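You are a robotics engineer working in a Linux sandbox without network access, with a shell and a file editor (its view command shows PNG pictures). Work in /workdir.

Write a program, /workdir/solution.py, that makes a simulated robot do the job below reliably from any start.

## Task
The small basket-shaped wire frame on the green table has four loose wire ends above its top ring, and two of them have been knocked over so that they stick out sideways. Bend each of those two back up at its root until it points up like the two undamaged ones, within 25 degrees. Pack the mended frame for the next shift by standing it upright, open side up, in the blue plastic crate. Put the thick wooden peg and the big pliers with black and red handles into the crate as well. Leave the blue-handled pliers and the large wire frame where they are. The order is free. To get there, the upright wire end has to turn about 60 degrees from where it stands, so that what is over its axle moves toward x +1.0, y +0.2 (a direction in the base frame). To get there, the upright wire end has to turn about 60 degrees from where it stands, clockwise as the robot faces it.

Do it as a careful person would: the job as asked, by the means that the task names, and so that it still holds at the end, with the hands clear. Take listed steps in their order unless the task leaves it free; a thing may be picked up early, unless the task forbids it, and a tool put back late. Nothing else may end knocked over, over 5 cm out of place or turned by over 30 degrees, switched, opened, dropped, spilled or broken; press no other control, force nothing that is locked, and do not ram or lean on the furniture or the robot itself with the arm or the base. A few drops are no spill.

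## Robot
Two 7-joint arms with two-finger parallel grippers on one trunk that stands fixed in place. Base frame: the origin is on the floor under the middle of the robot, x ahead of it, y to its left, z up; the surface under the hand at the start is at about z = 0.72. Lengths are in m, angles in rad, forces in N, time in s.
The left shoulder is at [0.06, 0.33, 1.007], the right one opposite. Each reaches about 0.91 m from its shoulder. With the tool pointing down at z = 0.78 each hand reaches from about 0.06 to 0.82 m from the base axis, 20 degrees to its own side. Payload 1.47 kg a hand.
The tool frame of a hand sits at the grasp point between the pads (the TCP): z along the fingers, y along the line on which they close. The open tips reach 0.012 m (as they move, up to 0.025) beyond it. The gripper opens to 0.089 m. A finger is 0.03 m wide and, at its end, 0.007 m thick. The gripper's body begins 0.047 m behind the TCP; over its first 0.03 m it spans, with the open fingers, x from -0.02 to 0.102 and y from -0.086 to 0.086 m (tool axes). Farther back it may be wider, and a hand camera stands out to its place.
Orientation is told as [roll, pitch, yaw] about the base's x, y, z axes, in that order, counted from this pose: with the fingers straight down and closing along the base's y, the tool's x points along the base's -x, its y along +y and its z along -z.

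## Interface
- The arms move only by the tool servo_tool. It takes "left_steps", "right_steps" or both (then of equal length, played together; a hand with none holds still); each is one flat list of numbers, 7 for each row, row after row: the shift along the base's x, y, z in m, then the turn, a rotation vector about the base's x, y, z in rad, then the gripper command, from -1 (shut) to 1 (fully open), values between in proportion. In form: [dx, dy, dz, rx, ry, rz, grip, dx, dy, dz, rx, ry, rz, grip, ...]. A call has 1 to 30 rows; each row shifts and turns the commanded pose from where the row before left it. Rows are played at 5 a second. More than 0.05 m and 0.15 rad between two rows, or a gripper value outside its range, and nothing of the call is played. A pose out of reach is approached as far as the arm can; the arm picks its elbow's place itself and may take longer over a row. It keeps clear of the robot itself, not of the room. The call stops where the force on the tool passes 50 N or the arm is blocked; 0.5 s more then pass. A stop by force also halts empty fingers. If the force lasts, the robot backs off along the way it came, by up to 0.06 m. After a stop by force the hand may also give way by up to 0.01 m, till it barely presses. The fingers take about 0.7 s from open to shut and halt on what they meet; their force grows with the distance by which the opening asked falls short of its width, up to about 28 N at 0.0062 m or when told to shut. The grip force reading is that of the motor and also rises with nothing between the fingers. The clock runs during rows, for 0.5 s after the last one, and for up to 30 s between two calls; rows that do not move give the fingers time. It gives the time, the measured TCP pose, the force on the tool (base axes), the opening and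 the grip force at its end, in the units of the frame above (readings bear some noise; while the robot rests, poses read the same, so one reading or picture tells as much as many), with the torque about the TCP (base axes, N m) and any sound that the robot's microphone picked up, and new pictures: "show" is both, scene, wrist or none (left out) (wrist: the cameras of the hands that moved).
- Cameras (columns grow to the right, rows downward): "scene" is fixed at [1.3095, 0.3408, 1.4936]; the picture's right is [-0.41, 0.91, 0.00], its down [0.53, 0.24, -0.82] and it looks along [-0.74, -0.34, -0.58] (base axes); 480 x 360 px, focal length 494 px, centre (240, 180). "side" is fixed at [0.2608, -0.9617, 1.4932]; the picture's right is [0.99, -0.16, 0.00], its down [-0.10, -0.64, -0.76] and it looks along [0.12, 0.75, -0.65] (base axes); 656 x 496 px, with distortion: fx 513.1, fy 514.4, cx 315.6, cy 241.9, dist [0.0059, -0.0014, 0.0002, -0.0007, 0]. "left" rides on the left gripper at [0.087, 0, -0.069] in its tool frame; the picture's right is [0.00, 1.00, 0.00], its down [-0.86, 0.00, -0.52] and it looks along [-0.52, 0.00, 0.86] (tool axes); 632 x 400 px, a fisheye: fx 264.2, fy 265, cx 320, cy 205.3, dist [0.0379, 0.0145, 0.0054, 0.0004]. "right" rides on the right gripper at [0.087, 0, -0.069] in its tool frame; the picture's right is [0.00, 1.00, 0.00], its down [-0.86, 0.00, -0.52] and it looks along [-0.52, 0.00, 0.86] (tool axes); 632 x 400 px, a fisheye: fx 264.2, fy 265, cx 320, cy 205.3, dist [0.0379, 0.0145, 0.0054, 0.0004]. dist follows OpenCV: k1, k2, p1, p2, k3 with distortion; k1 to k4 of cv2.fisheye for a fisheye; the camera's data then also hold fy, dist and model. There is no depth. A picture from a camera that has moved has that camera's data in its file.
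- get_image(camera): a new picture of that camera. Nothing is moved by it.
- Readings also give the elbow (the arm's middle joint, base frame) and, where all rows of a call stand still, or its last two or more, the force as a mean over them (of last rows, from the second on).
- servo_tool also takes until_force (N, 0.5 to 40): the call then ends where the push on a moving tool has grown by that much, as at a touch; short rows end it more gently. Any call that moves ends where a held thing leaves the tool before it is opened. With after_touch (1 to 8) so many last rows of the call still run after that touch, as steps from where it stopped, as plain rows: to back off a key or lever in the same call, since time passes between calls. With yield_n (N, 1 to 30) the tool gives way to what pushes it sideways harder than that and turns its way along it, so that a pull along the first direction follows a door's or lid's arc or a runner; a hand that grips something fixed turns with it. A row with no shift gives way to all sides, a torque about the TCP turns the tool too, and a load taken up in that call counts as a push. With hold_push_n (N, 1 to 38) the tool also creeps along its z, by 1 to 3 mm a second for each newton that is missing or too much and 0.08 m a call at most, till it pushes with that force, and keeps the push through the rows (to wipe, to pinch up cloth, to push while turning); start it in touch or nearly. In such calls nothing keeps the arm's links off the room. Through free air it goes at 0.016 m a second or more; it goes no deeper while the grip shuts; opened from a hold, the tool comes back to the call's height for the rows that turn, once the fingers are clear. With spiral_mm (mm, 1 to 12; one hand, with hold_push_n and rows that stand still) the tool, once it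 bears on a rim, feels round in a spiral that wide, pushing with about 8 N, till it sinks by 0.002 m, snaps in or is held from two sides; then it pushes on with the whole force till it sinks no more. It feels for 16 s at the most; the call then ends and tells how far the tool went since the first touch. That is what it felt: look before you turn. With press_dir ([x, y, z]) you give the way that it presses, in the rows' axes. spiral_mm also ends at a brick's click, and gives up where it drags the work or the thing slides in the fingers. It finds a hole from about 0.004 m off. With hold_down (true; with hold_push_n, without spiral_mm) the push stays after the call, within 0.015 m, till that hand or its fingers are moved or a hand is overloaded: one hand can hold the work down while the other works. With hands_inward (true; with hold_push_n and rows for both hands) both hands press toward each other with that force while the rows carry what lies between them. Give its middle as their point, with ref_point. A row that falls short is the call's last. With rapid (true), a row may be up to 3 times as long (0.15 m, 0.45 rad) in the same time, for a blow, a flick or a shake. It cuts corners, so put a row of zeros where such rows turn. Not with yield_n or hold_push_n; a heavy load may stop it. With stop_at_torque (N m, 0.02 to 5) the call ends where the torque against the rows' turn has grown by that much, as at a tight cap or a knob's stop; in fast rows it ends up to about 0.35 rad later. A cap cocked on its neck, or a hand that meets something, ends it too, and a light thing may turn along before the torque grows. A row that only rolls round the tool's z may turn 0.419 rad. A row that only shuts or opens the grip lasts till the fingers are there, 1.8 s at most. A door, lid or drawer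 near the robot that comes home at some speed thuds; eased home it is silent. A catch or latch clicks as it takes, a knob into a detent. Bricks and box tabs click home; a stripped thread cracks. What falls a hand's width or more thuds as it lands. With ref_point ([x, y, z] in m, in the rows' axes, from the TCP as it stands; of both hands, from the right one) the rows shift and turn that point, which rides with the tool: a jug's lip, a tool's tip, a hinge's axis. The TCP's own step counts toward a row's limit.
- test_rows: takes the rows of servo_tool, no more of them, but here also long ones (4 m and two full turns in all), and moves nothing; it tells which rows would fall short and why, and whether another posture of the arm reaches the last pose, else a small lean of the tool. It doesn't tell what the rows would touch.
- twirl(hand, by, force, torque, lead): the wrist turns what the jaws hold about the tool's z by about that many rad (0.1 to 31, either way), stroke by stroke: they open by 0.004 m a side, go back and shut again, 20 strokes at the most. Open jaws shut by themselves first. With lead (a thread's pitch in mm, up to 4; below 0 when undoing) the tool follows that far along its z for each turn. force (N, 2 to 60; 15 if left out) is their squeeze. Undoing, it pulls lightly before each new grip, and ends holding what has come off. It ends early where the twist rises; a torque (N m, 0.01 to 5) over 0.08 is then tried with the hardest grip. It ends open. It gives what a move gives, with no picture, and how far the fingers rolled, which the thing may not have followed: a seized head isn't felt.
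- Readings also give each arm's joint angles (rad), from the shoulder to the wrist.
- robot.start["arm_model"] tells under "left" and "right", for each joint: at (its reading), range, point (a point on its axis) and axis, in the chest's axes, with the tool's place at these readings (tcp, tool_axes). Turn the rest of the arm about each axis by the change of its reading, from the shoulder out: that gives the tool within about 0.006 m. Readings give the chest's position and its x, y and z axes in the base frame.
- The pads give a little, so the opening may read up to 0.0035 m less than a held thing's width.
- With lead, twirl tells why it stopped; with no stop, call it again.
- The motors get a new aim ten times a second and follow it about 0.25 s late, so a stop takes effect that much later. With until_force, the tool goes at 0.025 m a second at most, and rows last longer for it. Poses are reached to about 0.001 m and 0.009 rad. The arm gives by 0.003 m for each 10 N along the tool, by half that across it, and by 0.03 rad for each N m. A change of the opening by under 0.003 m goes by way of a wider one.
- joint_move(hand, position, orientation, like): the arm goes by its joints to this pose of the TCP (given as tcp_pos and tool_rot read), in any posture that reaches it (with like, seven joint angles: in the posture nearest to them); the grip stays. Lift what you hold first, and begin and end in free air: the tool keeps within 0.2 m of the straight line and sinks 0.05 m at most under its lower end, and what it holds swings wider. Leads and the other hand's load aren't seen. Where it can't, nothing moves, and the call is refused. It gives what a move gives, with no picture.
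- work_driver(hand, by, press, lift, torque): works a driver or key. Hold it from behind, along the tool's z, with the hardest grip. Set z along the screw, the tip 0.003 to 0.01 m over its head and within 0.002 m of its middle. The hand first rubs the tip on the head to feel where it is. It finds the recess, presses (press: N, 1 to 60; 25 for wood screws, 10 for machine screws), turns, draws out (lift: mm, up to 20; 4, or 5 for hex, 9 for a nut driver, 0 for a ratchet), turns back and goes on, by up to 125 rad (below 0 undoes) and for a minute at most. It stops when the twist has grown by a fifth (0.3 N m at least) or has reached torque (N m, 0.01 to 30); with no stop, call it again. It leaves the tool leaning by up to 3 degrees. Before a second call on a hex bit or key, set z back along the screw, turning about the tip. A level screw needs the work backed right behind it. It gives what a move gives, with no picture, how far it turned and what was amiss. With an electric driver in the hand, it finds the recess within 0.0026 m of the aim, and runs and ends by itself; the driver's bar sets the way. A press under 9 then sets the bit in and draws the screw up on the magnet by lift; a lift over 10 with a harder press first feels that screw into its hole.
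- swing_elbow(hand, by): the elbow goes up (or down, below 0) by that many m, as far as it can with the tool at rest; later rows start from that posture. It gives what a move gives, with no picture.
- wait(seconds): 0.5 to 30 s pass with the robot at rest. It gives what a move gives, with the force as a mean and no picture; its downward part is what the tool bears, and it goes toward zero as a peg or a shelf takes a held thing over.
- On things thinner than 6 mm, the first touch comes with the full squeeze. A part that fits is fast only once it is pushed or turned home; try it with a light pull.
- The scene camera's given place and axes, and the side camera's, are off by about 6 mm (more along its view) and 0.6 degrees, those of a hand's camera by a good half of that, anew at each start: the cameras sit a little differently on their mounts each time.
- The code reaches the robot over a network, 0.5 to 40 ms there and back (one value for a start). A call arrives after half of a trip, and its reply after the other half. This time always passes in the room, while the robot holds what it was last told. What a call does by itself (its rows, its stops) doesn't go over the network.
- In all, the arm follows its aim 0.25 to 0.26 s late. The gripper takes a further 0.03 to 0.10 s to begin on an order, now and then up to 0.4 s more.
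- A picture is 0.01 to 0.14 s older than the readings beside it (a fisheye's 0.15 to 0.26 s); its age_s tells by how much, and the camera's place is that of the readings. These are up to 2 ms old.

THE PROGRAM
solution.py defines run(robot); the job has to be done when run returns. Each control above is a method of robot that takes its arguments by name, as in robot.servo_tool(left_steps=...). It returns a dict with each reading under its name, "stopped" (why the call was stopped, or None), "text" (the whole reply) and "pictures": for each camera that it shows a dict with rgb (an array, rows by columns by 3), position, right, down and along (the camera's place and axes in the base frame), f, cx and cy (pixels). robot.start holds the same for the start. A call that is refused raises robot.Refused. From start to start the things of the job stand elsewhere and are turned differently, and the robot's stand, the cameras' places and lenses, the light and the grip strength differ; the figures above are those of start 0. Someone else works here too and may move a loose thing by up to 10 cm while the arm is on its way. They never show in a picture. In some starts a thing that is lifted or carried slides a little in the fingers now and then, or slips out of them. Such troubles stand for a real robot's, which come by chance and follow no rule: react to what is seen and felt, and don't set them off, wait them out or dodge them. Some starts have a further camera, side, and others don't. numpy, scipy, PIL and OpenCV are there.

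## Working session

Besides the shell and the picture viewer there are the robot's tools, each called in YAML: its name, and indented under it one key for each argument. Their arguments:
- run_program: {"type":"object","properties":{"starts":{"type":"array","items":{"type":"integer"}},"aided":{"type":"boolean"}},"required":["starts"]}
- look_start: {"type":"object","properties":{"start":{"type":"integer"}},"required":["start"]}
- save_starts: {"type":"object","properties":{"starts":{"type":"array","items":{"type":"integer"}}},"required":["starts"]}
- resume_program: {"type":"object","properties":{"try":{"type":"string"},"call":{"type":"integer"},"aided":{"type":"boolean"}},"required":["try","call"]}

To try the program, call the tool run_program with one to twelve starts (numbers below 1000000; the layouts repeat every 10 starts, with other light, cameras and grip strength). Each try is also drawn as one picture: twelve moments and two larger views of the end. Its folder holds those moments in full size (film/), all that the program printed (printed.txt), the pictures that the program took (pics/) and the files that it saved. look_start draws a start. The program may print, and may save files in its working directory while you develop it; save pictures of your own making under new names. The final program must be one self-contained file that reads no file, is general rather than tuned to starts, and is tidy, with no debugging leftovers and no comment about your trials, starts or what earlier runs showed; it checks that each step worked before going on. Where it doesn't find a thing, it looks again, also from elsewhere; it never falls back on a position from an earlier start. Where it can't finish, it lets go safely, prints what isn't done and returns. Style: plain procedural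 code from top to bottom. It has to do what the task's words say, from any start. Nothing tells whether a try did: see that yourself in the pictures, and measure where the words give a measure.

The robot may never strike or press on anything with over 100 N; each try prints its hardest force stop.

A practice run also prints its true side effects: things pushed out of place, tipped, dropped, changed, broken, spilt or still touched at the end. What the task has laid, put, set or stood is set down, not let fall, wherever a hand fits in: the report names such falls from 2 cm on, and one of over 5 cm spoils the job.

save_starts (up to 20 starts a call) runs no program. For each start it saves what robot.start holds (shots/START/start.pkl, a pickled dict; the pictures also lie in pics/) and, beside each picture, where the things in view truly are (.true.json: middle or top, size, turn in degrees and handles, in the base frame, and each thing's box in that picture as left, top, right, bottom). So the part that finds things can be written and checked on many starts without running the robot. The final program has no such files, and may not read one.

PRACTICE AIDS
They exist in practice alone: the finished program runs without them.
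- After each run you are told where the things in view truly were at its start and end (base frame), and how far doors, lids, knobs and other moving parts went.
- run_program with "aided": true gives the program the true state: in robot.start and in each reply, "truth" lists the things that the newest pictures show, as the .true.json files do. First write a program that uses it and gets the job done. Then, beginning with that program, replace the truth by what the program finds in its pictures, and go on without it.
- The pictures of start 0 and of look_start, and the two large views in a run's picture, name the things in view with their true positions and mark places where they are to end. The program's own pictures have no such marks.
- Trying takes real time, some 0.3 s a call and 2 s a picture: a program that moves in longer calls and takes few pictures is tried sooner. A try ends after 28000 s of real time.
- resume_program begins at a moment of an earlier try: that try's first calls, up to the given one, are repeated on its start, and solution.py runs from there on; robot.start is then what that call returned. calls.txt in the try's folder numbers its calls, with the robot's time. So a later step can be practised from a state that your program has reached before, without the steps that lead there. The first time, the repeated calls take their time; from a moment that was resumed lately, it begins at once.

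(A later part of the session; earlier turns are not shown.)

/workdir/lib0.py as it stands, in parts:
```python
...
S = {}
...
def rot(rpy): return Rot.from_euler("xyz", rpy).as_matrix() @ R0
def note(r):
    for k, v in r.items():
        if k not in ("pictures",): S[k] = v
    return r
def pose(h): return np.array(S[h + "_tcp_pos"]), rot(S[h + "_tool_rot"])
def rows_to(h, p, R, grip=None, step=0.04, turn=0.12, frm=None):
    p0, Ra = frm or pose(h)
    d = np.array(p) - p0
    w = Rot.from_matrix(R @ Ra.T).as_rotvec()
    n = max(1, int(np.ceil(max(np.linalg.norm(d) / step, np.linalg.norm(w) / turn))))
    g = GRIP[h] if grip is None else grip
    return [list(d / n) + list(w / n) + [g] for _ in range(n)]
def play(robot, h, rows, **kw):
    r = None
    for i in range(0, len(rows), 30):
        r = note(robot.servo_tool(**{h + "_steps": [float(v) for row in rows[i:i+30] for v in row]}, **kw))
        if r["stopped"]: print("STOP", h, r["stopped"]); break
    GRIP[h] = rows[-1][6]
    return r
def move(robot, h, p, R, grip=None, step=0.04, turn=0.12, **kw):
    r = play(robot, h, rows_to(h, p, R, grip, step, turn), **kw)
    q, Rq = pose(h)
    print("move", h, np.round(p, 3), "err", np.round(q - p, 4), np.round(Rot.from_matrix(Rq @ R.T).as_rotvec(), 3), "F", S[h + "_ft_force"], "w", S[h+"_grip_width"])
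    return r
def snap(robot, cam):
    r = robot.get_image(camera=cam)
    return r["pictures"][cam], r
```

View /workdir/v/m.png

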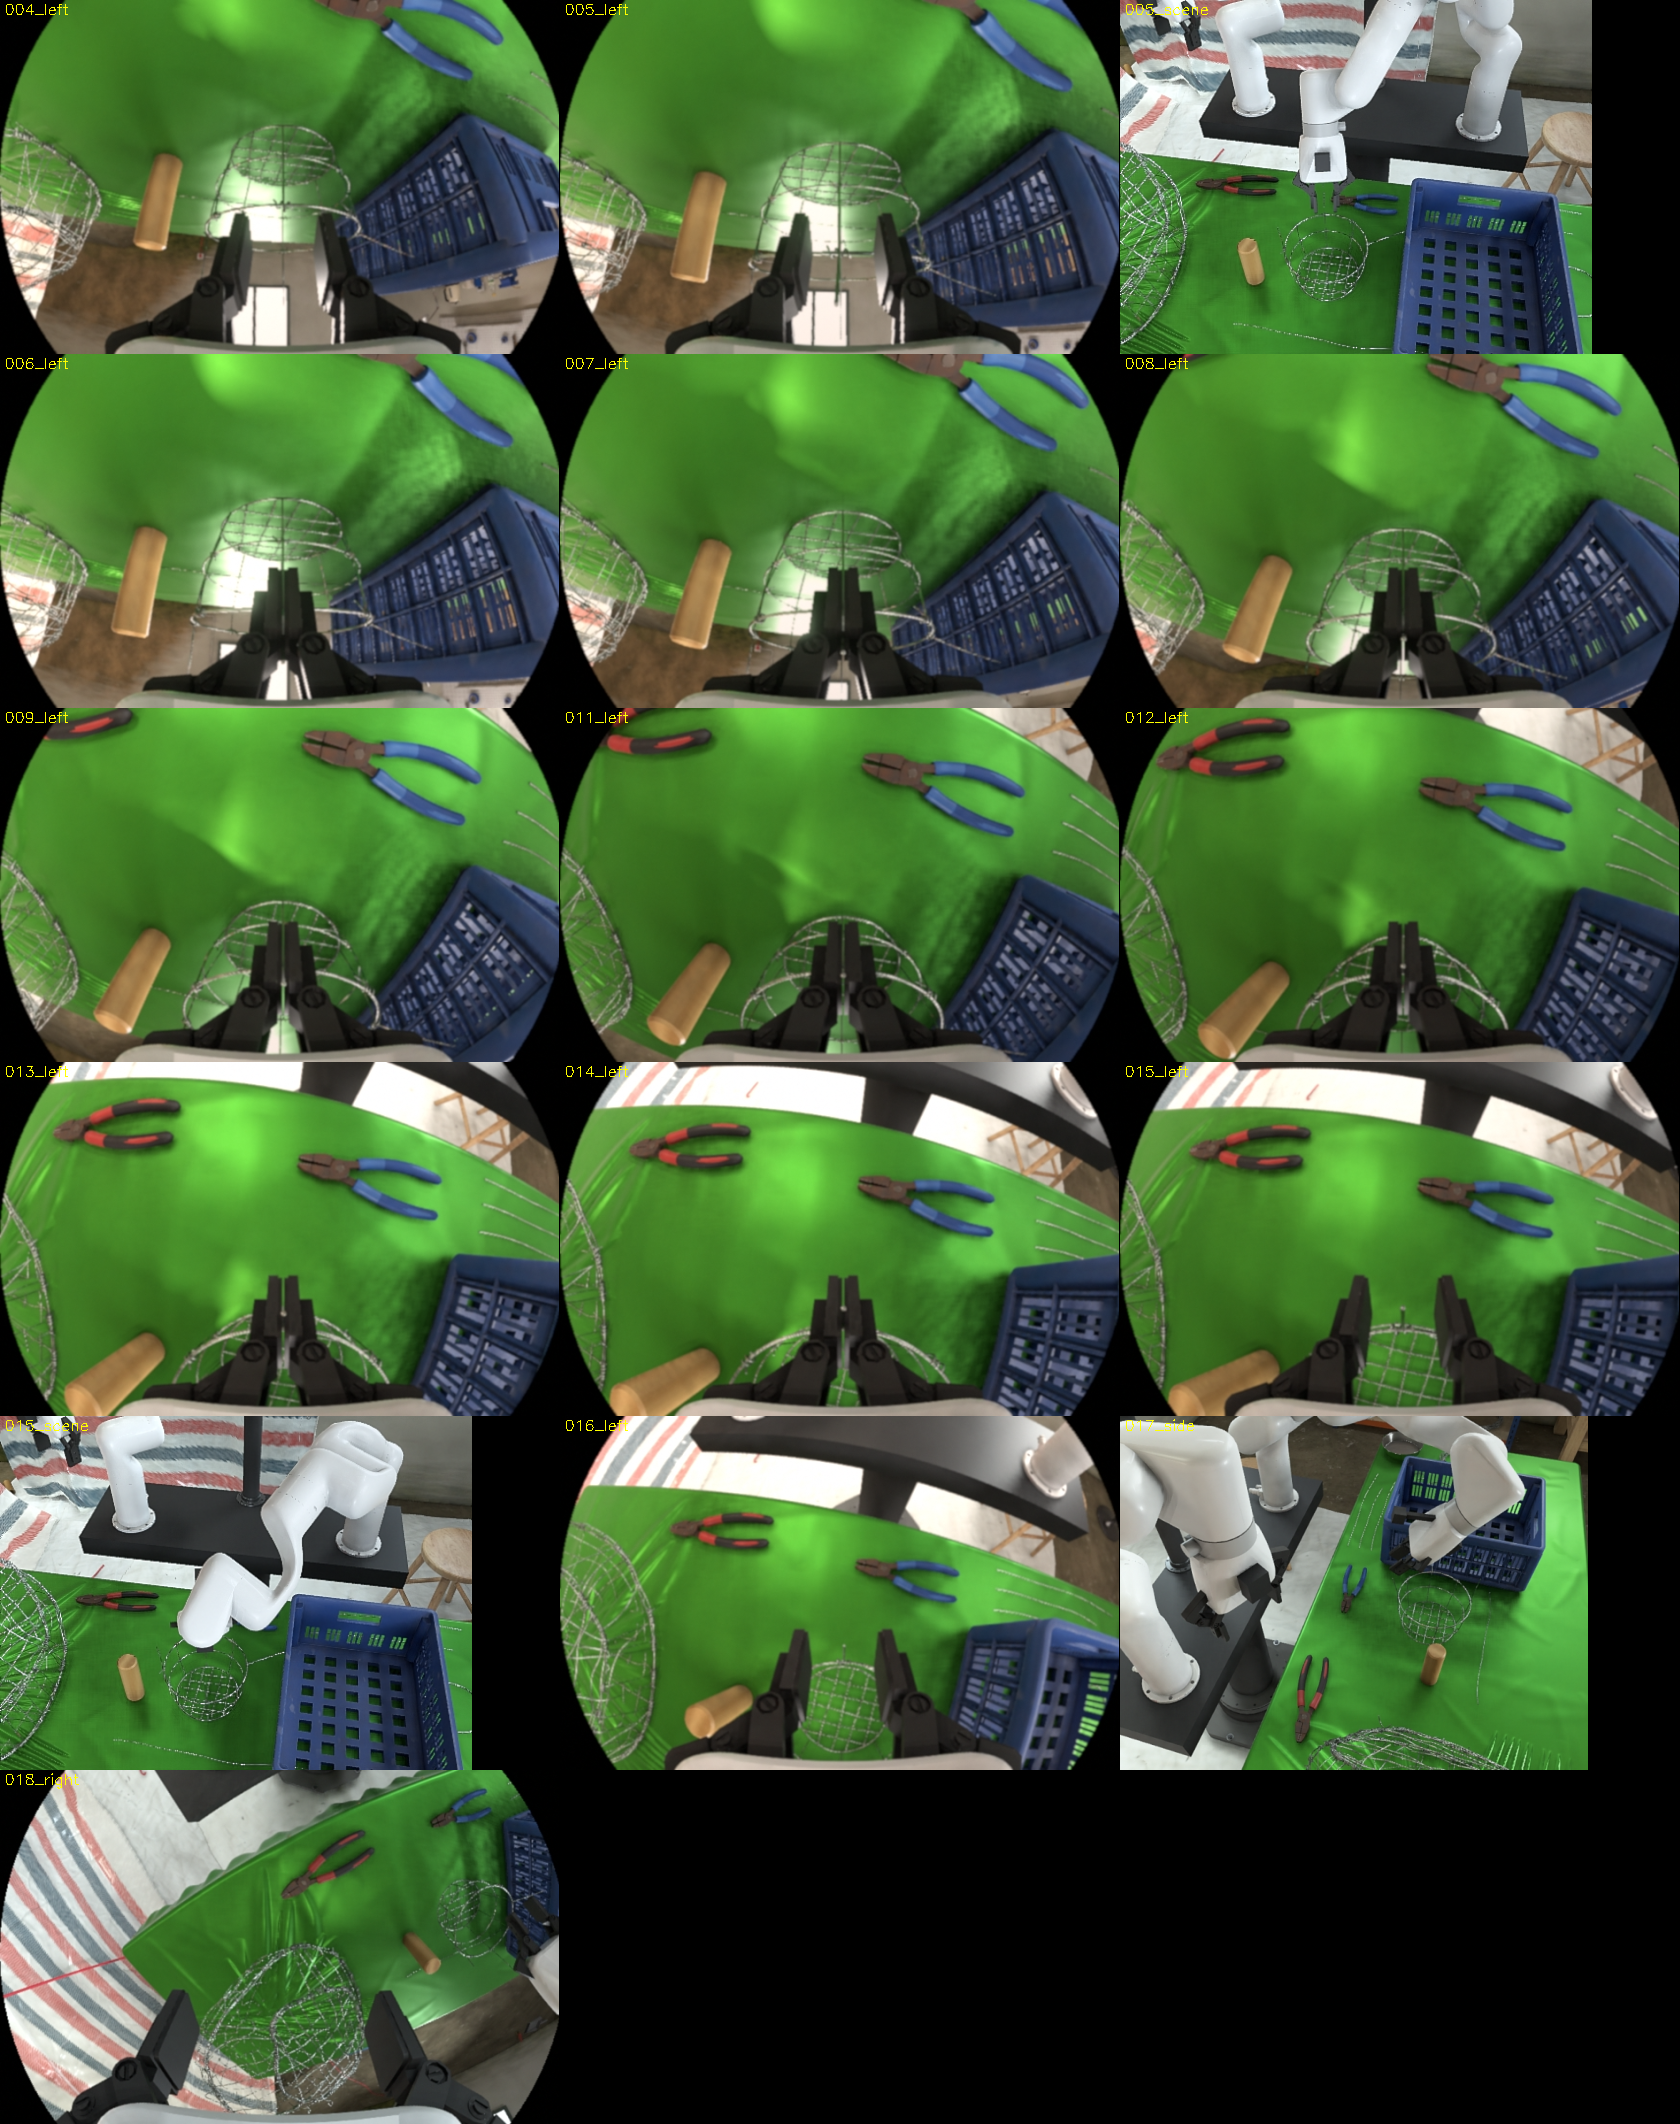

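```bash
cd /workdir; cat lib0.py > solution.py; cat >> solution.py <<'E'
def ends(r):
    return [(t["name"][13:], t["centre"], t["now"]) for t in r["truth"] if t["name"]=="upright wire end" or (t["name"].startswith("upright") and abs(t["now"])>2)] + [(t["centre"], t["yaw"], t["tilt"]) for t in r["truth"] if t["name"].startswith("small started")]
def run(robot):
    note(robot.start)
    T = {t["name"]: t for t in robot.start["truth"]}
    c = np.array(T["small started wire frame"]["centre"]); az = np.radians(T["small started wire frame"]["yaw"]+13.4)
    h = "left"
    move(robot, "right", [0.33, -0.35, 1.12], rot([0,0,-0.5]))
    out = np.array([np.cos(az), np.sin(az), 0]); Z = np.array([0,0,1.0]); ax = np.cross(out, Z)
    root = np.array([c[0], c[1], 0.82]) + 0.086*out
    d = out*np.sin(np.radians(63.5)) + Z*np.cos(np.radians(63.5))
    g = root + 0.031*d
    Rv = rot([0,0,az-np.pi])
    def turn(a): return Rot.from_rotvec(ax*np.radians(a)).as_matrix()
    Ra = turn(-35) @ Rv
    move(robot, h, g + [-0.03,0,0.12], Ra, grip=-0.2)
    move(robot, h, g - 0.05*Ra[:,2], Ra)
    move(robot, h, g, Ra, step=0.02)
    r = play(robot, h, [[0]*6+[-1]]*3); print("gripforce", S[h+"_grip_force"], S[h+"_grip_width"])
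    rows = []; frm = pose(h)
    for a in np.linspace(0, 60, 9)[1:]:
        to = (root + turn(a) @ (g-root), turn(a) @ Ra)
        rows += rows_to(h, *to, turn=0.149, frm=frm); frm = to
    r = play(robot, h, rows); print(S[h+"_moment"], S[h+"_ft_force"])
    r = play(robot, h, [[0]*6+[-0.2]]*3)
    p, R = pose(h)
    move(robot, h, p+[0,0,0.1], R)
    r = move(robot, h, [c[0]+0.0, c[1], 0.95], rot([0,0,0.8]), grip=1, show="wrist"); print(ends(r))
E
```

```text
(no output)
```

run_program:
  starts: [2,3,6,7,9,14]
  aided: true

```text
start 2: the program ran to its end; ended at 15 s after 9 calls; force stops 0; side effects: none; picture: runs/004_start2/film.png
truly, at the start (base frame, m): small started wire frame middle [0.59, 0.0, 0.77], turned 180.0 degrees; crate top [0.631, 0.309, 0.733], turned 180.0 degrees; thick wooden mandrel middle [0.625, -0.155, 0.78], turned -143.0 degrees; combination pliers middle [0.364, -0.282, 0.728], turned -82.0 degrees; raised wire end tip middle [0.564, -0.443, 0.987], turned to -0.0 degrees (shut 0.0, open 178.0); raised wire end middle middle [0.545, -0.458, 0.977], turned to 0.0 degrees (shut 0.0, open 178.0); pliers handle middle [0.388, -0.264, 0.728], turned to 1.0 degrees (shut 0.0, open 32.0); small blue pliers middle [0.369, 0.05, 0.727], turned -85.0 degrees; pliers handle middle [0.393, 0.062, 0.726], turned to 6.0 degrees (shut 0.0, open 32.0); short cut length of wire middle [0.354, 0.36, 0.721]; middle cut length of wire middle [0.389, 0.38, 0.721]; long cut length of wire middle [0.32, 0.395, 0.721]
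truly, at the end (base frame, m): small started wire frame middle [0.593, 0.001, 0.77], turned -180.0 degrees; crate top [0.631, 0.309, 0.733], turned 180.0 degrees; thick wooden mandrel middle [0.625, -0.155, 0.78], turned -143.0 degrees; combination pliers middle [0.364, -0.282, 0.728], turned -82.0 degrees; upright wire end tip middle [0.68, 0.022, 0.882], turned to -0.0 degrees (shut 0.0, open 178.0); upright wire end tip middle [0.614, -0.086, 0.879], turned to -0.0 degrees (shut 0.0, open 178.0); upright wire end tip middle [0.494, -0.023, 0.874], turned to 0.0 degrees (shut 0.0, open 178.0); upright wire end middle middle [0.678, 0.021, 0.852], turned to 0.0 degrees (shut 0.0, open 178.0); upright wire end middle middle [0.613, -0.084, 0.851], turned to 0.0 degrees (shut 0.0, open 178.0); upright wire end middle middle [0.502, -0.021, 0.848], turned to 0.0 degrees (shut 0.0, open 178.0); upright wire end middle middle [0.565, 0.114, 0.836], turned to -0.0 degrees (shut 0.0, open 178.0); upright wire end tip middle [0.559, 0.142, 0.85], turned to -0.0 degrees (shut 0.0, open 178.0); raised wire end middle middle [0.545, -0.458, 0.977], turned to 0.0 degrees (shut 0.0, open 178.0); raised wire end tip middle [0.564, -0.443, 0.987], turned to -0.0 degrees (shut 0.0, open 178.0); long piece of binding wire middle [0.742, 0.104, 0.721]; pliers handle middle [0.393, 0.062, 0.726], turned to 6.0 degrees (shut 0.0, open 32.0)
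truly, parts that move: raised wire end tip turns from 0 (shut) to 178 (open) degrees: -0 at the start, -0 to -0 on the way, -0 at the end; raised wire end middle turns from 0 (shut) to 178 (open) degrees: 0 at the start, 0 to 0 on the way, 0 at the end; pliers handle turns from 0 (shut) to 32 (open) degrees: 1 at the start, 1 to 1 on the way, 1 at the end; pliers handle turns from 0 (shut) to 32 (open) degrees: 6 at the start, 6 to 6 on the way, 6 at the end; upright wire end tip turns from 0 (shut) to 178 (open) degrees: -0 at the start, -0 to -0 on the way, -0 at the end; upright wire end tip turns from 0 (shut) to 178 (open) degrees: -0 at the start, -0 to -0 on the way, -0 at the end; upright wire end tip turns from 0 (shut) to 178 (open) degrees: 0 at the start, 0 to 0 on the way, 0 at the end; upright wire end middle turns from 0 (shut) to 178 (open) degrees: 0 at the start, 0 to 0 on the way, 0 at the end
move right [ 0.33 -0.35  1.12] err [-0.0004  0.001   0.0008] [ 0.002 -0.003  0.005] F [1.2, -0.2, 0.1] w 0.0892
move left [ 0.449 -0.026  0.954] err [ 0.0004  0.001  -0.0004] [0.002 0.    0.004] F [-0.1, -0.7, -0.3] w 0.0355
move left [ 0.451 -0.033  0.875] err [ 0.0002 -0.0023  0.0023] [-0.001 -0.001 -0.001] F [-0.9, -1.1, 1.2] w 0.0355
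move left [ 0.479 -0.026  0.834] err [-0.0013  0.0014 -0.0006] [-0.002 -0.001 -0.004] F [0.3, -0.1, 0.4] w 0.0351
gripforce 19.3 0.0018
[0.03, -0.11, -0.01] [-0.9, -0.2, 0.7]
move left [ 0.504 -0.021  0.951] err [-0.0014  0.0023 -0.0017] [ 0.    -0.     0.002] F [1.0, 0.6, -1.2] w 0.036
move left [0.59 0.   0.95] err [ 0.0027 -0.0004  0.0014] [-0.004  0.003  0.001] F [-0.8, 0.1, -0.4] w 0.0887
[([0.593, 0.001, 0.77], -180.0, 0)]

start 3: the program ran to its end; ended at 14 s after 9 calls; force stops 0; side effects: none; picture: runs/004_start3/film.png
truly, at the start (base frame, m): small started wire frame middle [0.54, 0.0, 0.77], turned 180.0 degrees; crate top [0.581, 0.309, 0.733], turned 180.0 degrees; thick wooden mandrel middle [0.574, -0.229, 0.78], turned 136.0 degrees; combination pliers middle [0.298, -0.547, 0.728], turned -63.0 degrees; raised wire end tip middle [0.514, -0.443, 0.987], turned to -0.0 degrees (shut 0.0, open 178.0)
truly, at the end (base frame, m): small started wire frame middle [0.539, 0.0, 0.77], turned -179.0 degrees; crate top [0.581, 0.309, 0.733], turned 180.0 degrees; thick wooden mandrel middle [0.574, -0.229, 0.78], turned 136.0 degrees; combination pliers middle [0.298, -0.547, 0.728], turned -63.0 degrees; upright wire end tip middle [0.626, 0.022, 0.882], turned to -0.0 degrees (shut 0.0, open 178.0); upright wire end tip middle [0.561, -0.087, 0.879], turned to -0.0 degrees (shut 0.0, open 178.0); upright wire end tip middle [0.447, -0.023, 0.876], turned to 0.0 degrees (shut 0.0, open 178.0); upright wire end middle middle [0.623, 0.022, 0.852], turned to 0.0 degrees (shut 0.0, open 178.0); upright wire end middle middle [0.56, -0.085, 0.851], turned to 0.0 degrees (shut 0.0, open 178.0); upright wire end middle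 middle [0.451, -0.022, 0.849], turned to -0.0 degrees (shut 0.0, open 178.0); upright wire end middle middle [0.51, 0.113, 0.836], turned to -0.0 degrees (shut 0.0, open 178.0); upright wire end tip middle [0.503, 0.141, 0.85], turned to -0.0 degrees (shut 0.0, open 178.0); long piece of binding wire middle [0.692, 0.104, 0.721]; pliers handle middle [0.343, 0.062, 0.726], turned to 6.0 degrees (shut 0.0, open 32.0); small blue pliers middle [0.319, 0.05, 0.727], turned -85.0 degrees; plastic crate middle [0.581, 0.308, 0.806], turned 180.0 degrees
truly, parts that move: raised wire end tip turns from 0 (shut) to 178 (open) degrees: -0 at the start, -0 to -0 on the way, -0 at the end; pliers handle turns from 0 (shut) to 32 (open) degrees: 1 at the start, 1 to 6 on the way, 6 at the end; pliers handle turns from 0 (shut) to 32 (open) degrees: 6 at the start, 6 to 6 on the way, 6 at the end; pliers handle turns from 0 (shut) to 32 (open) degrees: 1 at the start, 1 to 1 on the way, 1 at the end; upright wire end tip turns from 0 (shut) to 178 (open) degrees: -0 at the start, -0 to -0 on the way, -0 at the end; upright wire end tip turns from 0 (shut) to 178 (open) degrees: -0 at the start, -0 to -0 on the way, -0 at the end; upright wire end tip turns from 0 (shut) to 178 (open) degrees: 0 at the start, 0 to 0 on the way, 0 at the end; upright wire end middle turns from 0 (shut) to 178 (open) degrees: 0 at the start, 0 to 0 on the way, 0 at the end
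move right [ 0.33 -0.35  1.12] err [-0.0027 -0.0002  0.0008] [ 0.001 -0.003  0.001] F [0.6, 0.4, -0.5] w 0.0887
move left [ 0.399 -0.026  0.954] err [-0.0016  0.0004 -0.0006] [ 0.001  0.002 -0.001] F [-0.2, -0.3, -1.2] w 0.0356
move left [ 0.401 -0.033  0.875] err [ 0.0009 -0.0013  0.0004] [-0.002 -0.001 -0.001] F [0.5, -0.5, -0.4] w 0.0356
move left [ 0.429 -0.026  0.834] err [0.0007 0.0018 0.0012] [-0.002  0.001 -0.003] F [0.1, 1.0, -0.2] w 0.0361
gripforce 24.0 0.0021
[0.05, -0.1, 0.02] [0.2, 0.4, 0.9]
move left [ 0.454 -0.021  0.95 ] err [-0.0003 -0.001  -0.0005] [0.001 0.002 0.001] F [0.1, 0.2, -0.2] w 0.036
move left [0.54 0.   0.95] err [0.001  0.0008 0.0007] [-0.001  0.004  0.001] F [-0.1, -0.2, -0.3] w 0.089
[([0.539, 0.0, 0.77], -179.0, 0)]

start 6: the program ran to its end; ended at 16 s after 9 calls; force stops 0; side effects: none; picture: runs/004_start6/film.png
truly, at the start (base frame, m): small started wire frame middle [0.54, 0.05, 0.77], turned 180.0 degrees; crate top [0.581, 0.359, 0.733], turned 180.0 degrees; thick wooden mandrel middle [0.571, -0.105, 0.78], turned 142.0 degrees; combination pliers middle [0.315, -0.305, 0.728], turned -89.0 degrees; raised wire end tip middle [0.514, -0.393, 0.987], turned to -0.0 degrees (shut 0.0, open 178.0); raised wire end middle middle [0.495, -0.408, 0.977], turned to 0.0 degrees (shut 0.0, open 178.0)
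truly, at the end (base frame, m): small started wire frame middle [0.543, 0.052, 0.77], turned 179.0 degrees; crate top [0.581, 0.359, 0.733], turned 180.0 degrees; thick wooden mandrel middle [0.571, -0.105, 0.78], turned 142.0 degrees; combination pliers middle [0.315, -0.305, 0.728], turned -89.0 degrees; upright wire end tip middle [0.631, 0.071, 0.882], turned to -0.0 degrees (shut 0.0, open 178.0); upright wire end tip middle [0.563, -0.036, 0.879], turned to -0.0 degrees (shut 0.0, open 178.0); upright wire end tip middle [0.45, 0.03, 0.875], turned to 0.0 degrees (shut 0.0, open 178.0); upright wire end middle middle [0.562, -0.034, 0.851], turned to 0.0 degrees (shut 0.0, open 178.0); upright wire end middle middle [0.628, 0.071, 0.852], turned to 0.0 degrees (shut 0.0, open 178.0); upright wire end middle middle [0.455, 0.031, 0.849], turned to -0.1 degrees (shut 0.0, open 178.0); upright wire end middle middle [0.517, 0.165, 0.836], turned to -0.0 degrees (shut 0.0, open 178.0); upright wire end tip middle [0.511, 0.193, 0.85], turned to -0.0 degrees (shut 0.0, open 178.0); long piece of binding wire middle [0.692, 0.154, 0.721]; pliers handle middle [0.343, 0.112, 0.726], turned to 6.0 degrees (shut 0.0, open 32.0); small blue pliers middle [0.319, 0.1, 0.727], turned -85.0 degrees; plastic crate middle [0.581, 0.358, 0.806], turned 180.0 degrees
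truly, parts that move: raised wire end tip turns from 0 (shut) to 178 (open) degrees: -0 at the start, -0 to -0 on the way, -0 at the end; raised wire end middle turns from 0 (shut) to 178 (open) degrees: 0 at the start, 0 to 0 on the way, 0 at the end; pliers handle turns from 0 (shut) to 32 (open) degrees: 1 at the start, 1 to 6 on the way, 6 at the end; pliers handle turns from 0 (shut) to 32 (open) degrees: 6 at the start, 6 to 6 on the way, 6 at the end; pliers handle turns from 0 (shut) to 32 (open) degrees: 1 at the start, 1 to 1 on the way, 1 at the end; upright wire end tip turns from 0 (shut) to 178 (open) degrees: -0 at the start, -0 to -0 on the way, -0 at the end; upright wire end tip turns from 0 (shut) to 178 (open) degrees: -0 at the start, -0 to -0 on the way, -0 at the end; upright wire end tip turns from 0 (shut) to 178 (open) degrees: 0 at the start, 0 to 0 on the way, 0 at the end
move right [ 0.33 -0.35  1.12] err [-0.0003 -0.0006  0.    ] [0.001 0.002 0.004] F [-0.1, 0.5, 0.0] w 0.0888
move left [0.399 0.024 0.954] err [ 0.0008 -0.      0.0011] [0.001 0.004 0.   ] F [-1.0, -0.7, 0.0] w 0.0352
move left [0.401 0.017 0.875] err [-0.0013 -0.0008 -0.0002] [-0.001  0.002 -0.   ] F [0.4, -0.6, 0.7] w 0.0352
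move left [0.429 0.024 0.834] err [-0.0002 -0.0003 -0.0004] [ 0.    -0.007 -0.   ] F [0.6, -0.3, -0.4] w 0.0352
gripforce 21.7 0.0019
[0.06, 0.01, 0.02] [-0.5, -0.5, 1.9]
move left [0.455 0.03  0.95 ] err [-0.0011 -0.0002 -0.0005] [0.003 0.004 0.002] F [-0.1, 0.3, -0.5] w 0.0359
move left [0.54 0.05 0.95] err [0.0004 0.0013 0.0009] [-0.004  0.001 -0.001] F [-0.4, -0.2, 0.3] w 0.0887
[([0.543, 0.052, 0.77], 179.0, 0)]

start 7: the program ran to its end; ended at 15 s after 9 calls; force stops 0; side effects: none; picture: runs/004_start7/film.png
truly, at the start (base frame, m): small started wire frame middle [0.567, -0.018, 0.77], turned 172.0 degrees; crate top [0.631, 0.309, 0.733], turned 180.0 degrees; thick wooden mandrel middle [0.664, -0.195, 0.78], turned 72.0 degrees; combination pliers middle [0.346, -0.542, 0.728], turned -81.0 degrees
truly, at the end (base frame, m): small started wire frame middle [0.568, -0.017, 0.77], turned 172.0 degrees; crate top [0.631, 0.309, 0.733], turned 180.0 degrees; thick wooden mandrel middle [0.664, -0.195, 0.78], turned 72.0 degrees; combination pliers middle [0.346, -0.542, 0.728], turned -81.0 degrees; upright wire end tip middle [0.658, -0.008, 0.882], turned to -0.0 degrees (shut 0.0, open 178.0); upright wire end tip middle [0.578, -0.107, 0.879], turned to -0.0 degrees (shut 0.0, open 178.0); upright wire end tip middle [0.478, -0.027, 0.876], turned to 0.0 degrees (shut 0.0, open 178.0); upright wire end middle middle [0.655, -0.009, 0.852], turned to 0.0 degrees (shut 0.0, open 178.0); upright wire end middle middle [0.577, -0.105, 0.851], turned to 0.0 degrees (shut 0.0, open 178.0); upright wire end middle middle [0.556, 0.098, 0.836], turned to -0.0 degrees (shut 0.0, open 178.0); upright wire end tip middle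 [0.553, 0.127, 0.85], turned to -0.0 degrees (shut 0.0, open 178.0); pliers handle middle [0.393, 0.062, 0.726], turned to 6.0 degrees (shut 0.0, open 32.0); long piece of binding wire middle [0.742, 0.104, 0.721]; small blue pliers middle [0.369, 0.05, 0.727], turned -85.0 degrees; plastic crate middle [0.631, 0.308, 0.806], turned 180.0 degrees; pliers handle middle [0.369, -0.524, 0.728], turned to 1.0 degrees (shut 0.0, open 32.0)
truly, parts that move: pliers handle turns from 0 (shut) to 32 (open) degrees: 1 at the start, 1 to 1 on the way, 1 at the end; pliers handle turns from 0 (shut) to 32 (open) degrees: 6 at the start, 6 to 6 on the way, 6 at the end; pliers handle turns from 0 (shut) to 32 (open) degrees: 1 at the start, 1 to 1 on the way, 1 at the end; upright wire end tip turns from 0 (shut) to 178 (open) degrees: -0 at the start, -0 to -0 on the way, -0 at the end; upright wire end tip turns from 0 (shut) to 178 (open) degrees: -0 at the start, -0 to -0 on the way, -0 at the end; upright wire end tip turns from 0 (shut) to 178 (open) degrees: 0 at the start, 0 to 0 on the way, 0 at the end; upright wire end middle turns from 0 (shut) to 178 (open) degrees: 0 at the start, 0 to 0 on the way, 0 at the end; upright wire end middle turns from 0 (shut) to 178 (open) degrees: 0 at the start, 0 to 0 on the way, 0 at the end
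move right [ 0.33 -0.35  1.12] err [-0.0013 -0.0001 -0.001 ] [ 0.001  0.002 -0.003] F [-0.3, 0.2, -0.5] w 0.0889
move left [ 0.424 -0.029  0.954] err [-0.0006 -0.0007  0.0008] [-0.001  0.006  0.004] F [0.5, -0.6, -0.6] w 0.0355
move left [ 0.425 -0.031  0.875] err [0.0014 0.0013 0.001 ] [ 0.    -0.005  0.002] F [0.3, -0.1, 0.4] w 0.0355
move left [ 0.454 -0.029  0.834] err [-0.0007 -0.0013 -0.0022] [ 0.    -0.003 -0.   ] F [0.8, 0.2, -0.4] w 0.0361
gripforce 23.6 0.0019
[0.02, -0.18, -0.01] [-0.8, 0.0, 0.5]
move left [ 0.479 -0.027  0.951] err [-0.0004  0.0023 -0.0015] [0.    0.    0.002] F [0.1, -0.1, -0.3] w 0.0359
move left [ 0.567 -0.018  0.95 ] err [ 0.001  -0.0006  0.0016] [-0.001  0.004 -0.001] F [0.2, 1.0, 0.3] w 0.0888
[([0.568, -0.017, 0.77], 172.0, 0)]

start 9: the program ran to its end; ended at 14 s after 9 calls; force stops 0; side effects: none; picture: runs/004_start9/film.png
truly, at the start (base frame, m): small started wire frame middle [0.59, 0.0, 0.77], turned 180.0 degrees; crate top [0.631, 0.309, 0.733], turned 180.0 degrees; thick wooden mandrel middle [0.656, -0.262, 0.78], turned -155.0 degrees; combination pliers middle [0.365, -0.469, 0.728], turned 92.0 degrees; raised wire end tip middle [0.564, -0.443, 0.987], turned to -0.0 degrees (shut 0.0, open 178.0)
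truly, at the end (base frame, m): small started wire frame middle [0.591, 0.0, 0.77], turned -180.0 degrees; crate top [0.631, 0.309, 0.733], turned 180.0 degrees; thick wooden mandrel middle [0.656, -0.262, 0.78], turned -155.0 degrees; combination pliers middle [0.365, -0.469, 0.728], turned 92.0 degrees; upright wire end tip middle [0.678, 0.021, 0.882], turned to -0.0 degrees (shut 0.0, open 178.0); upright wire end tip middle [0.612, -0.087, 0.879], turned to -0.0 degrees (shut 0.0, open 178.0); upright wire end tip middle [0.499, -0.023, 0.876], turned to 0.0 degrees (shut 0.0, open 178.0); upright wire end middle middle [0.676, 0.021, 0.852], turned to 0.0 degrees (shut 0.0, open 178.0); upright wire end middle middle [0.611, -0.085, 0.851], turned to 0.0 degrees (shut 0.0, open 178.0); upright wire end middle middle [0.503, -0.021, 0.849], turned to 0.0 degrees (shut 0.0, open 178.0); upright wire end middle middle [0.563, 0.113, 0.836], turned to -0.0 degrees (shut 0.0, open 178.0); upright wire end tip middle [0.556, 0.141, 0.85], turned to -0.0 degrees (shut 0.0, open 178.0); raised wire end tip middle [0.564, -0.443, 0.987], turned to -0.0 degrees (shut 0.0, open 178.0); long piece of binding wire middle [0.742, 0.104, 0.721]; pliers handle middle [0.393, 0.062, 0.726], turned to 6.0 degrees (shut 0.0, open 32.0); small blue pliers middle [0.369, 0.05, 0.727], turned -85.0 degrees
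truly, parts that move: raised wire end tip turns from 0 (shut) to 178 (open) degrees: -0 at the start, -0 to -0 on the way, -0 at the end; pliers handle turns from 0 (shut) to 32 (open) degrees: 1 at the start, 1 to 6 on the way, 6 at the end; pliers handle turns from 0 (shut) to 32 (open) degrees: 6 at the start, 6 to 6 on the way, 6 at the end; pliers handle turns from 0 (shut) to 32 (open) degrees: 1 at the start, 1 to 1 on the way, 1 at the end; upright wire end tip turns from 0 (shut) to 178 (open) degrees: -0 at the start, -0 to -0 on the way, -0 at the end; upright wire end tip turns from 0 (shut) to 178 (open) degrees: -0 at the start, -0 to -0 on the way, -0 at the end; upright wire end tip turns from 0 (shut) to 178 (open) degrees: 0 at the start, 0 to 0 on the way, 0 at the end; upright wire end middle turns from 0 (shut) to 178 (open) degrees: 0 at the start, 0 to 0 on the way, 0 at the end
move right [ 0.33 -0.35  1.12] err [0.0005 0.0008 0.0006] [ 0.002 -0.001  0.001] F [0.2, -1.0, 0.2] w 0.0887
move left [ 0.449 -0.026  0.954] err [ 0.0011  0.0007 -0.0016] [-0.002 -0.001  0.006] F [0.0, -0.5, 0.6] w 0.0354
move left [ 0.451 -0.033  0.875] err [ 0.0007 -0.0022  0.0006] [ 0.002  0.    -0.003] F [0.2, 0.0, 1.1] w 0.0354
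move left [ 0.479 -0.026  0.834] err [-0.0009  0.0024 -0.0001] [ 0.001  0.002 -0.002] F [0.3, -0.6, -0.3] w 0.0354
gripforce 24.0 0.002
[0.05, -0.21, 0.03] [0.4, -0.7, 0.2]
move left [ 0.505 -0.021  0.952] err [-0.001  -0.0004  0.0002] [-0.001 -0.002  0.001] F [0.4, 0.7, -0.3] w 0.036
move left [0.59 0.   0.95] err [ 0.0011 -0.0004  0.0013] [-0.     0.007 -0.001] F [-0.1, -0.3, 0.2] w 0.0888
[([0.591, 0.0, 0.77], -180.0, 0)]

start 14: the program ran to its end; ended at 15 s after 9 calls; force stops 0; side effects: none; picture: runs/004_start14/film.png
truly, at the start (base frame, m): small started wire frame middle [0.54, 0.0, 0.77], turned 180.0 degrees; crate top [0.581, 0.309, 0.733], turned 180.0 degrees; thick wooden mandrel middle [0.529, -0.196, 0.78], turned 122.0 degrees; combination pliers middle [0.261, -0.501, 0.728], turned -91.0 degrees; raised wire end tip middle [0.514, -0.443, 0.987], turned to -0.0 degrees (shut 0.0, open 178.0); raised wire end middle middle [0.495, -0.458, 0.977], turned to 0.0 degrees (shut 0.0, open 178.0); pliers handle middle [0.343, 0.062, 0.726], turned to 6.0 degrees (shut 0.0, open 32.0); small blue pliers middle [0.319, 0.05, 0.727], turned -85.0 degrees
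truly, at the end (base frame, m): small started wire frame middle [0.538, 0.0, 0.77], turned 180.0 degrees; crate top [0.581, 0.309, 0.733], turned 180.0 degrees; thick wooden mandrel middle [0.529, -0.196, 0.78], turned 122.0 degrees; combination pliers middle [0.261, -0.501, 0.728], turned -91.0 degrees; upright wire end tip middle [0.626, 0.02, 0.882], turned to -0.0 degrees (shut 0.0, open 178.0); upright wire end tip middle [0.559, -0.088, 0.879], turned to -0.0 degrees (shut 0.0, open 178.0); upright wire end tip middle [0.449, -0.021, 0.876], turned to 0.0 degrees (shut 0.0, open 178.0); upright wire end middle middle [0.624, 0.02, 0.852], turned to 0.0 degrees (shut 0.0, open 178.0); upright wire end middle middle [0.558, -0.085, 0.851], turned to 0.0 degrees (shut 0.0, open 178.0); upright wire end middle middle [0.452, -0.02, 0.849], turned to -0.0 degrees (shut 0.0, open 178.0); upright wire end middle middle [0.512, 0.114, 0.836], turned to -0.0 degrees (shut 0.0, open 178.0); upright wire end tip middle [0.505, 0.142, 0.85], turned to -0.0 degrees (shut 0.0, open 178.0); long piece of binding wire middle [0.692, 0.104, 0.721]; pliers handle middle [0.343, 0.062, 0.726], turned to 6.0 degrees (shut 0.0, open 32.0); small blue pliers middle [0.319, 0.05, 0.727], turned -85.0 degrees; plastic crate middle [0.581, 0.308, 0.806], turned 180.0 degrees
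truly, parts that move: raised wire end tip turns from 0 (shut) to 178 (open) degrees: -0 at the start, -0 to -0 on the way, -0 at the end; raised wire end middle turns from 0 (shut) to 178 (open) degrees: 0 at the start, 0 to 0 on the way, 0 at the end; pliers handle turns from 0 (shut) to 32 (open) degrees: 6 at the start, 6 to 6 on the way, 6 at the end; short hooked wire end middle turns from 0 (shut) to 178 (open) degrees: 0 at the start, 0 to 0 on the way, 0 at the end; short hooked wire end tip turns from 0 (shut) to 178 (open) degrees: -0 at the start, -0 to -0 on the way, -0 at the end; pliers handle turns from 0 (shut) to 32 (open) degrees: 1 at the start, 1 to 1 on the way, 1 at the end; pliers handle turns from 0 (shut) to 32 (open) degrees: 6 at the start, 6 to 6 on the way, 6 at the end; upright wire end tip turns from 0 (shut) to 178 (open) degrees: -0 at the start, -0 to -0 on the way, -0 at the end
move right [ 0.33 -0.35  1.12] err [ 0.0001 -0.0011 -0.0002] [-0.001  0.003  0.001] F [0.8, 0.0, -0.8] w 0.0888
move left [ 0.399 -0.026  0.954] err [ 0.0007  0.0002 -0.0002] [-0.002 -0.001 -0.   ] F [0.3, -0.4, -0.9] w 0.0352
move left [ 0.401 -0.033  0.875] err [-0.0017 -0.0007 -0.0002] [-0.001 -0.002  0.001] F [-0.3, -0.3, 0.1] w 0.0352
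move left [ 0.429 -0.026  0.834] err [ 0.0009 -0.0007  0.0007] [-0.002 -0.001 -0.001] F [0.3, -0.1, -0.7] w 0.0352
gripforce 24.4 0.0018
[0.04, -0.13, 0.0] [-0.2, 0.4, 1.9]
move left [ 0.454 -0.02   0.952] err [-0.0008  0.0004 -0.0019] [0. 0. 0.] F [-0.8, 0.0, -1.3] w 0.0361
move left [0.54 0.   0.95] err [ 0.0019 -0.0015  0.0018] [-0.004  0.003  0.006] F [-0.5, 0.0, 0.4] w 0.0888
[([0.538, 0.0, 0.77], 180.0, 0)]
```

```bash
cd /workdir; cat > cam.py <<'E'
import numpy as np, cv2, json, pickle, glob
def load(f):
    p = json.load(open(f[:-4] + ".json")); p = {k: (np.array(v) if isinstance(v, list) else v) for k, v in p.items()}
    p["rgb"] = cv2.imread(f)[:, :, ::-1].copy(); return p
def project(pic, pts):
    d = np.asarray(pts, float) - pic["position"]
    x, y, z = d @ pic["right"], d @ pic["down"], d @ pic["along"]
    k = pic.get("dist")
    if pic.get("model") == "fisheye":
        r = np.hypot(x, y) + 1e-9
        t = np.arctan2(r, z); t2 = t * t
        s = t * (1 + t2 * (k[0] + t2 * (k[1] + t2 * (k[2] + t2 * k[3])))) / r
    else:
        s = 1 / np.maximum(z, 1e-3)
    return np.stack([pic["cx"] + pic["f"] * x * s, pic["cy"] + pic.get("fy", pic["f"]) * y * s], -1)
def ray(pic, uv):
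    uv = np.asarray(uv, float)
    x, y = (uv[..., 0] - pic["cx"]) / pic["f"], (uv[..., 1] - pic["cy"]) / pic.get("fy", pic["f"])
    if pic.get("model") == "fisheye":
        k = pic["dist"]; r = np.hypot(x, y) + 1e-9; t = r.copy()
        for _ in range(8):
            t2 = t*t; t = r / (1 + t2 * (k[0] + t2 * (k[1] + t2 * (k[2] + t2 * k[3]))))
        x, y, z = x / r * np.sin(t), y / r * np.sin(t), np.cos(t)
    else: z = np.ones_like(x)
    d = x[..., None] * pic["right"] + y[..., None] * pic["down"] + z[..., None] * pic["along"]
    return d / np.linalg.norm(d, axis=-1, keepdims=True)
def ortho(pic, img, x0, x1, y0, y1, z, res):
    X, Y = np.meshgrid(np.arange(x0, x1, res), np.arange(y0, y1, res), indexing="ij")
    uv = project(pic, np.stack([X, Y, np.full_like(X, z)], -1)).astype(np.float32)
    return cv2.remap(img, uv[..., 0], uv[..., 1], cv2.INTER_LINEAR)
def truth(s):
    T = {}
    for f in glob.glob(f'shots/{s}/pics/*.true.json'):
        for t in json.load(open(f))['things']: T[t['name']] = t
    return T
E
cat > t1.py <<'E'
from cam import *
pics = pickle.load(open('runs/002_start2/pics.pkl','rb'))
def ridge(p):
    im = p['rgb'].astype(np.float32); g = im[...,1]-(im[...,0]+im[...,2])/2
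    return cv2.GaussianBlur(g,(0,0),3)-cv2.GaussianBlur(g,(0,0),0.7)
a=np.linspace(0,2*np.pi,180,endpoint=False)
rs=np.arange(0.04,0.1,0.001); zs=np.arange(0.71,0.84,0.001)
best=None
tot=np.zeros((len(zs),len(rs)))
for p in pics:
    R=ridge(p)
    P=np.stack(np.broadcast_arrays(0.59+rs[None,:,None]*np.cos(a),rs[None,:,None]*np.sin(a),zs[:,None,None]),-1)
    uv=project(p,P).astype(np.float32).reshape(-1,180,2)
    tot+=cv2.remap(R,uv[...,0],uv[...,1],cv2.INTER_LINEAR).mean(1).reshape(tot.shape)
from scipy import ndimage as ni
m=(tot==ni.maximum_filter(tot,9))&(tot>10)
for i,j in zip(*np.nonzero(m)): print(round(zs[i],3),round(rs[j],3),round(tot[i,j]/len(pics),1))
out=[]
for k in (1,3,5,7):
    p=pics[k]; im=cv2.resize(p['rgb'][:,:,::-1],None,fx=2,fy=2,interpolation=cv2.INTER_CUBIC)
    def dots(P,c):
        for u,v in project(p,P): cv2.circle(im,(int(2*u+.5),int(2*v+.5)),1,c,-1)
    dots(np.stack([0.59+0.086*np.cos(a),0.086*np.sin(a),0*a+0.82],-1)[::4],(0,0,255))
    for z in (0.721,0.892):
        c=np.array([[.431,.158,z],[.831,.158,z],[.831,.458,z],[.431,.458,z]])
        for i in range(4): dots(np.linspace(c[i],c[(i+1)%4],40),(0,255,255))
    out.append(im[:700,250:1200])
cv2.imwrite('v/m.png',np.vstack([np.hstack(out[:2]),np.hstack(out[2:])]))
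E
python3 t1.py
```

```text
0.71 0.069 7.4
0.712 0.046 2.3
0.736 0.056 1.6
0.745 0.088 2.8
0.761 0.082 6.7
0.813 0.088 6.2
0.827 0.076 1.7
```

View /workdir/v/m.png

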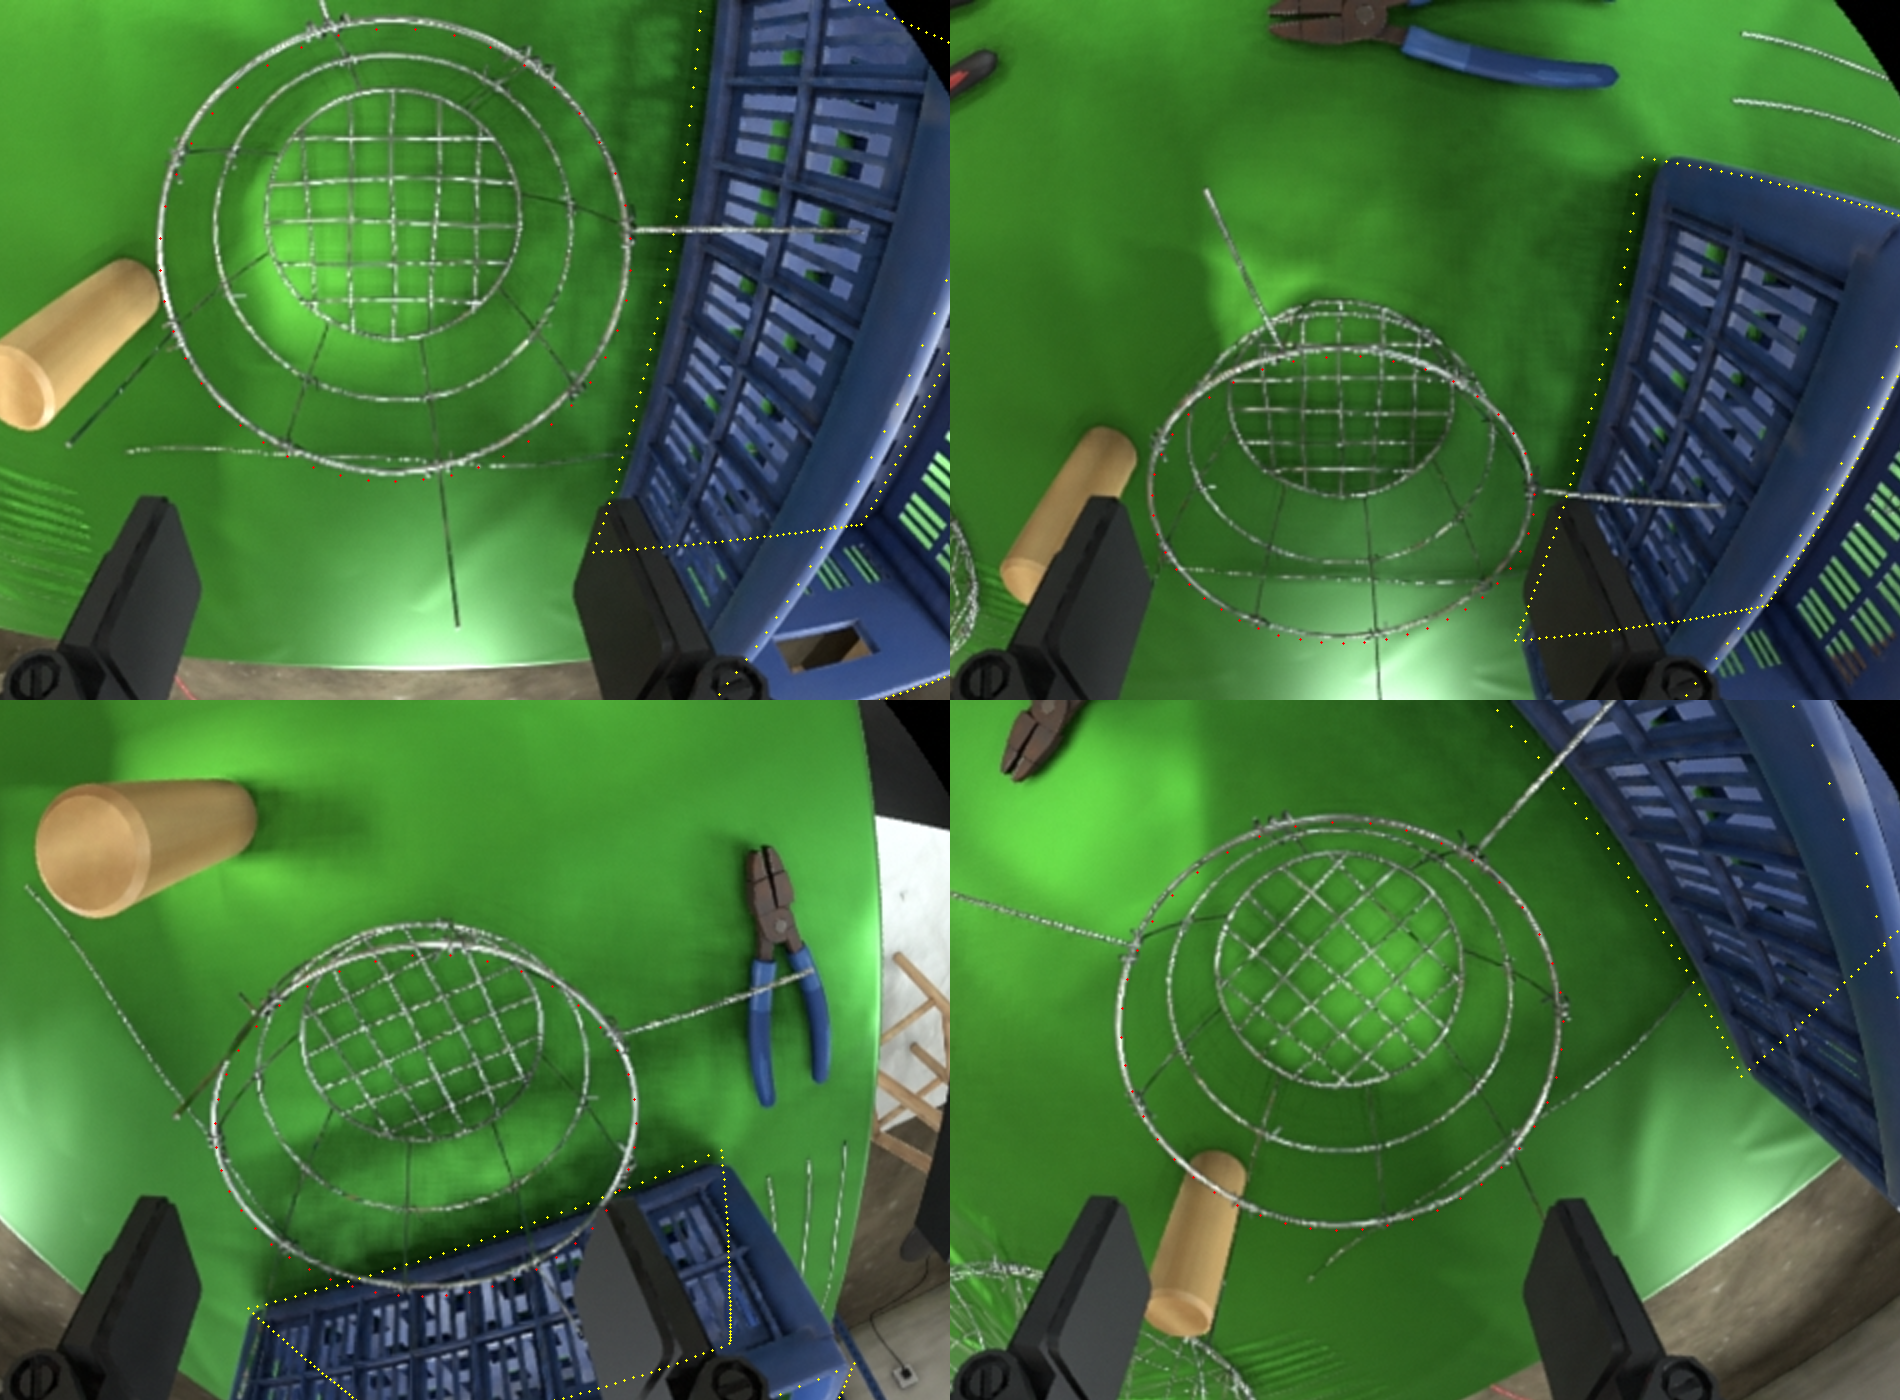

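```bash
cd /workdir; cat lib0.py > solution.py; cat >> solution.py <<'E'
def run(robot):
    note(robot.start)
    pics = []
    move(robot, "left", [0.45, 0.16, 1.05], rot([0,0,0]))
    # right camera looks at left hand from its side
    move(robot, "right", [0.45, -0.10, 1.08], rot([0,-0.9,0])@np.eye(3))
    move(robot, "right", [0.45, -0.10, 1.08], rot([0.9,0,0]))
    for yaw, g in ((0, 1), (1.571, 1), (1.571, -1), (3.14, -1)):
        move(robot, "left", [0.45, 0.16, 1.05], rot([0,0,yaw]), grip=g)
        r = play(robot, "left", [[0]*6+[g]]*2)
        p, _ = snap(robot, "right"); p["hand"] = pose("left"); pics.append(p)
    move(robot, "left", [0.35, 0.35, 1.15], rot([0,0,1]), grip=1)
    for pos, rpy in (([0.40,-0.3,1.12],[0,0,-0.5]), ([0.40,-0.5,1.12],[0,0,-0.4]), ([0.36,-0.7,1.12],[0,0,-0.4]), ([0.6,-0.55,1.15],[0,0,-0.5]), ([0.62,-0.25,1.10],[0,0,-1.57]),([0.62,-0.22,0.97],[0,-0.4,-1.57]),([0.40,-0.22,0.95],[0,-0.4,-0.9]),([0.33,-0.45,0.95],[0,-0.4,-0.4])):
        move(robot, "right", pos, rot(rpy))
        p, _ = snap(robot, "right"); pics.append(p)
    pickle.dump(pics, open("pics.pkl", "wb"))
E
sed -i 's/^    print("move", h/    if np.linalg.norm(q-p)>0.005: print("move", h/' solution.py
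```

```text
(no output)
```

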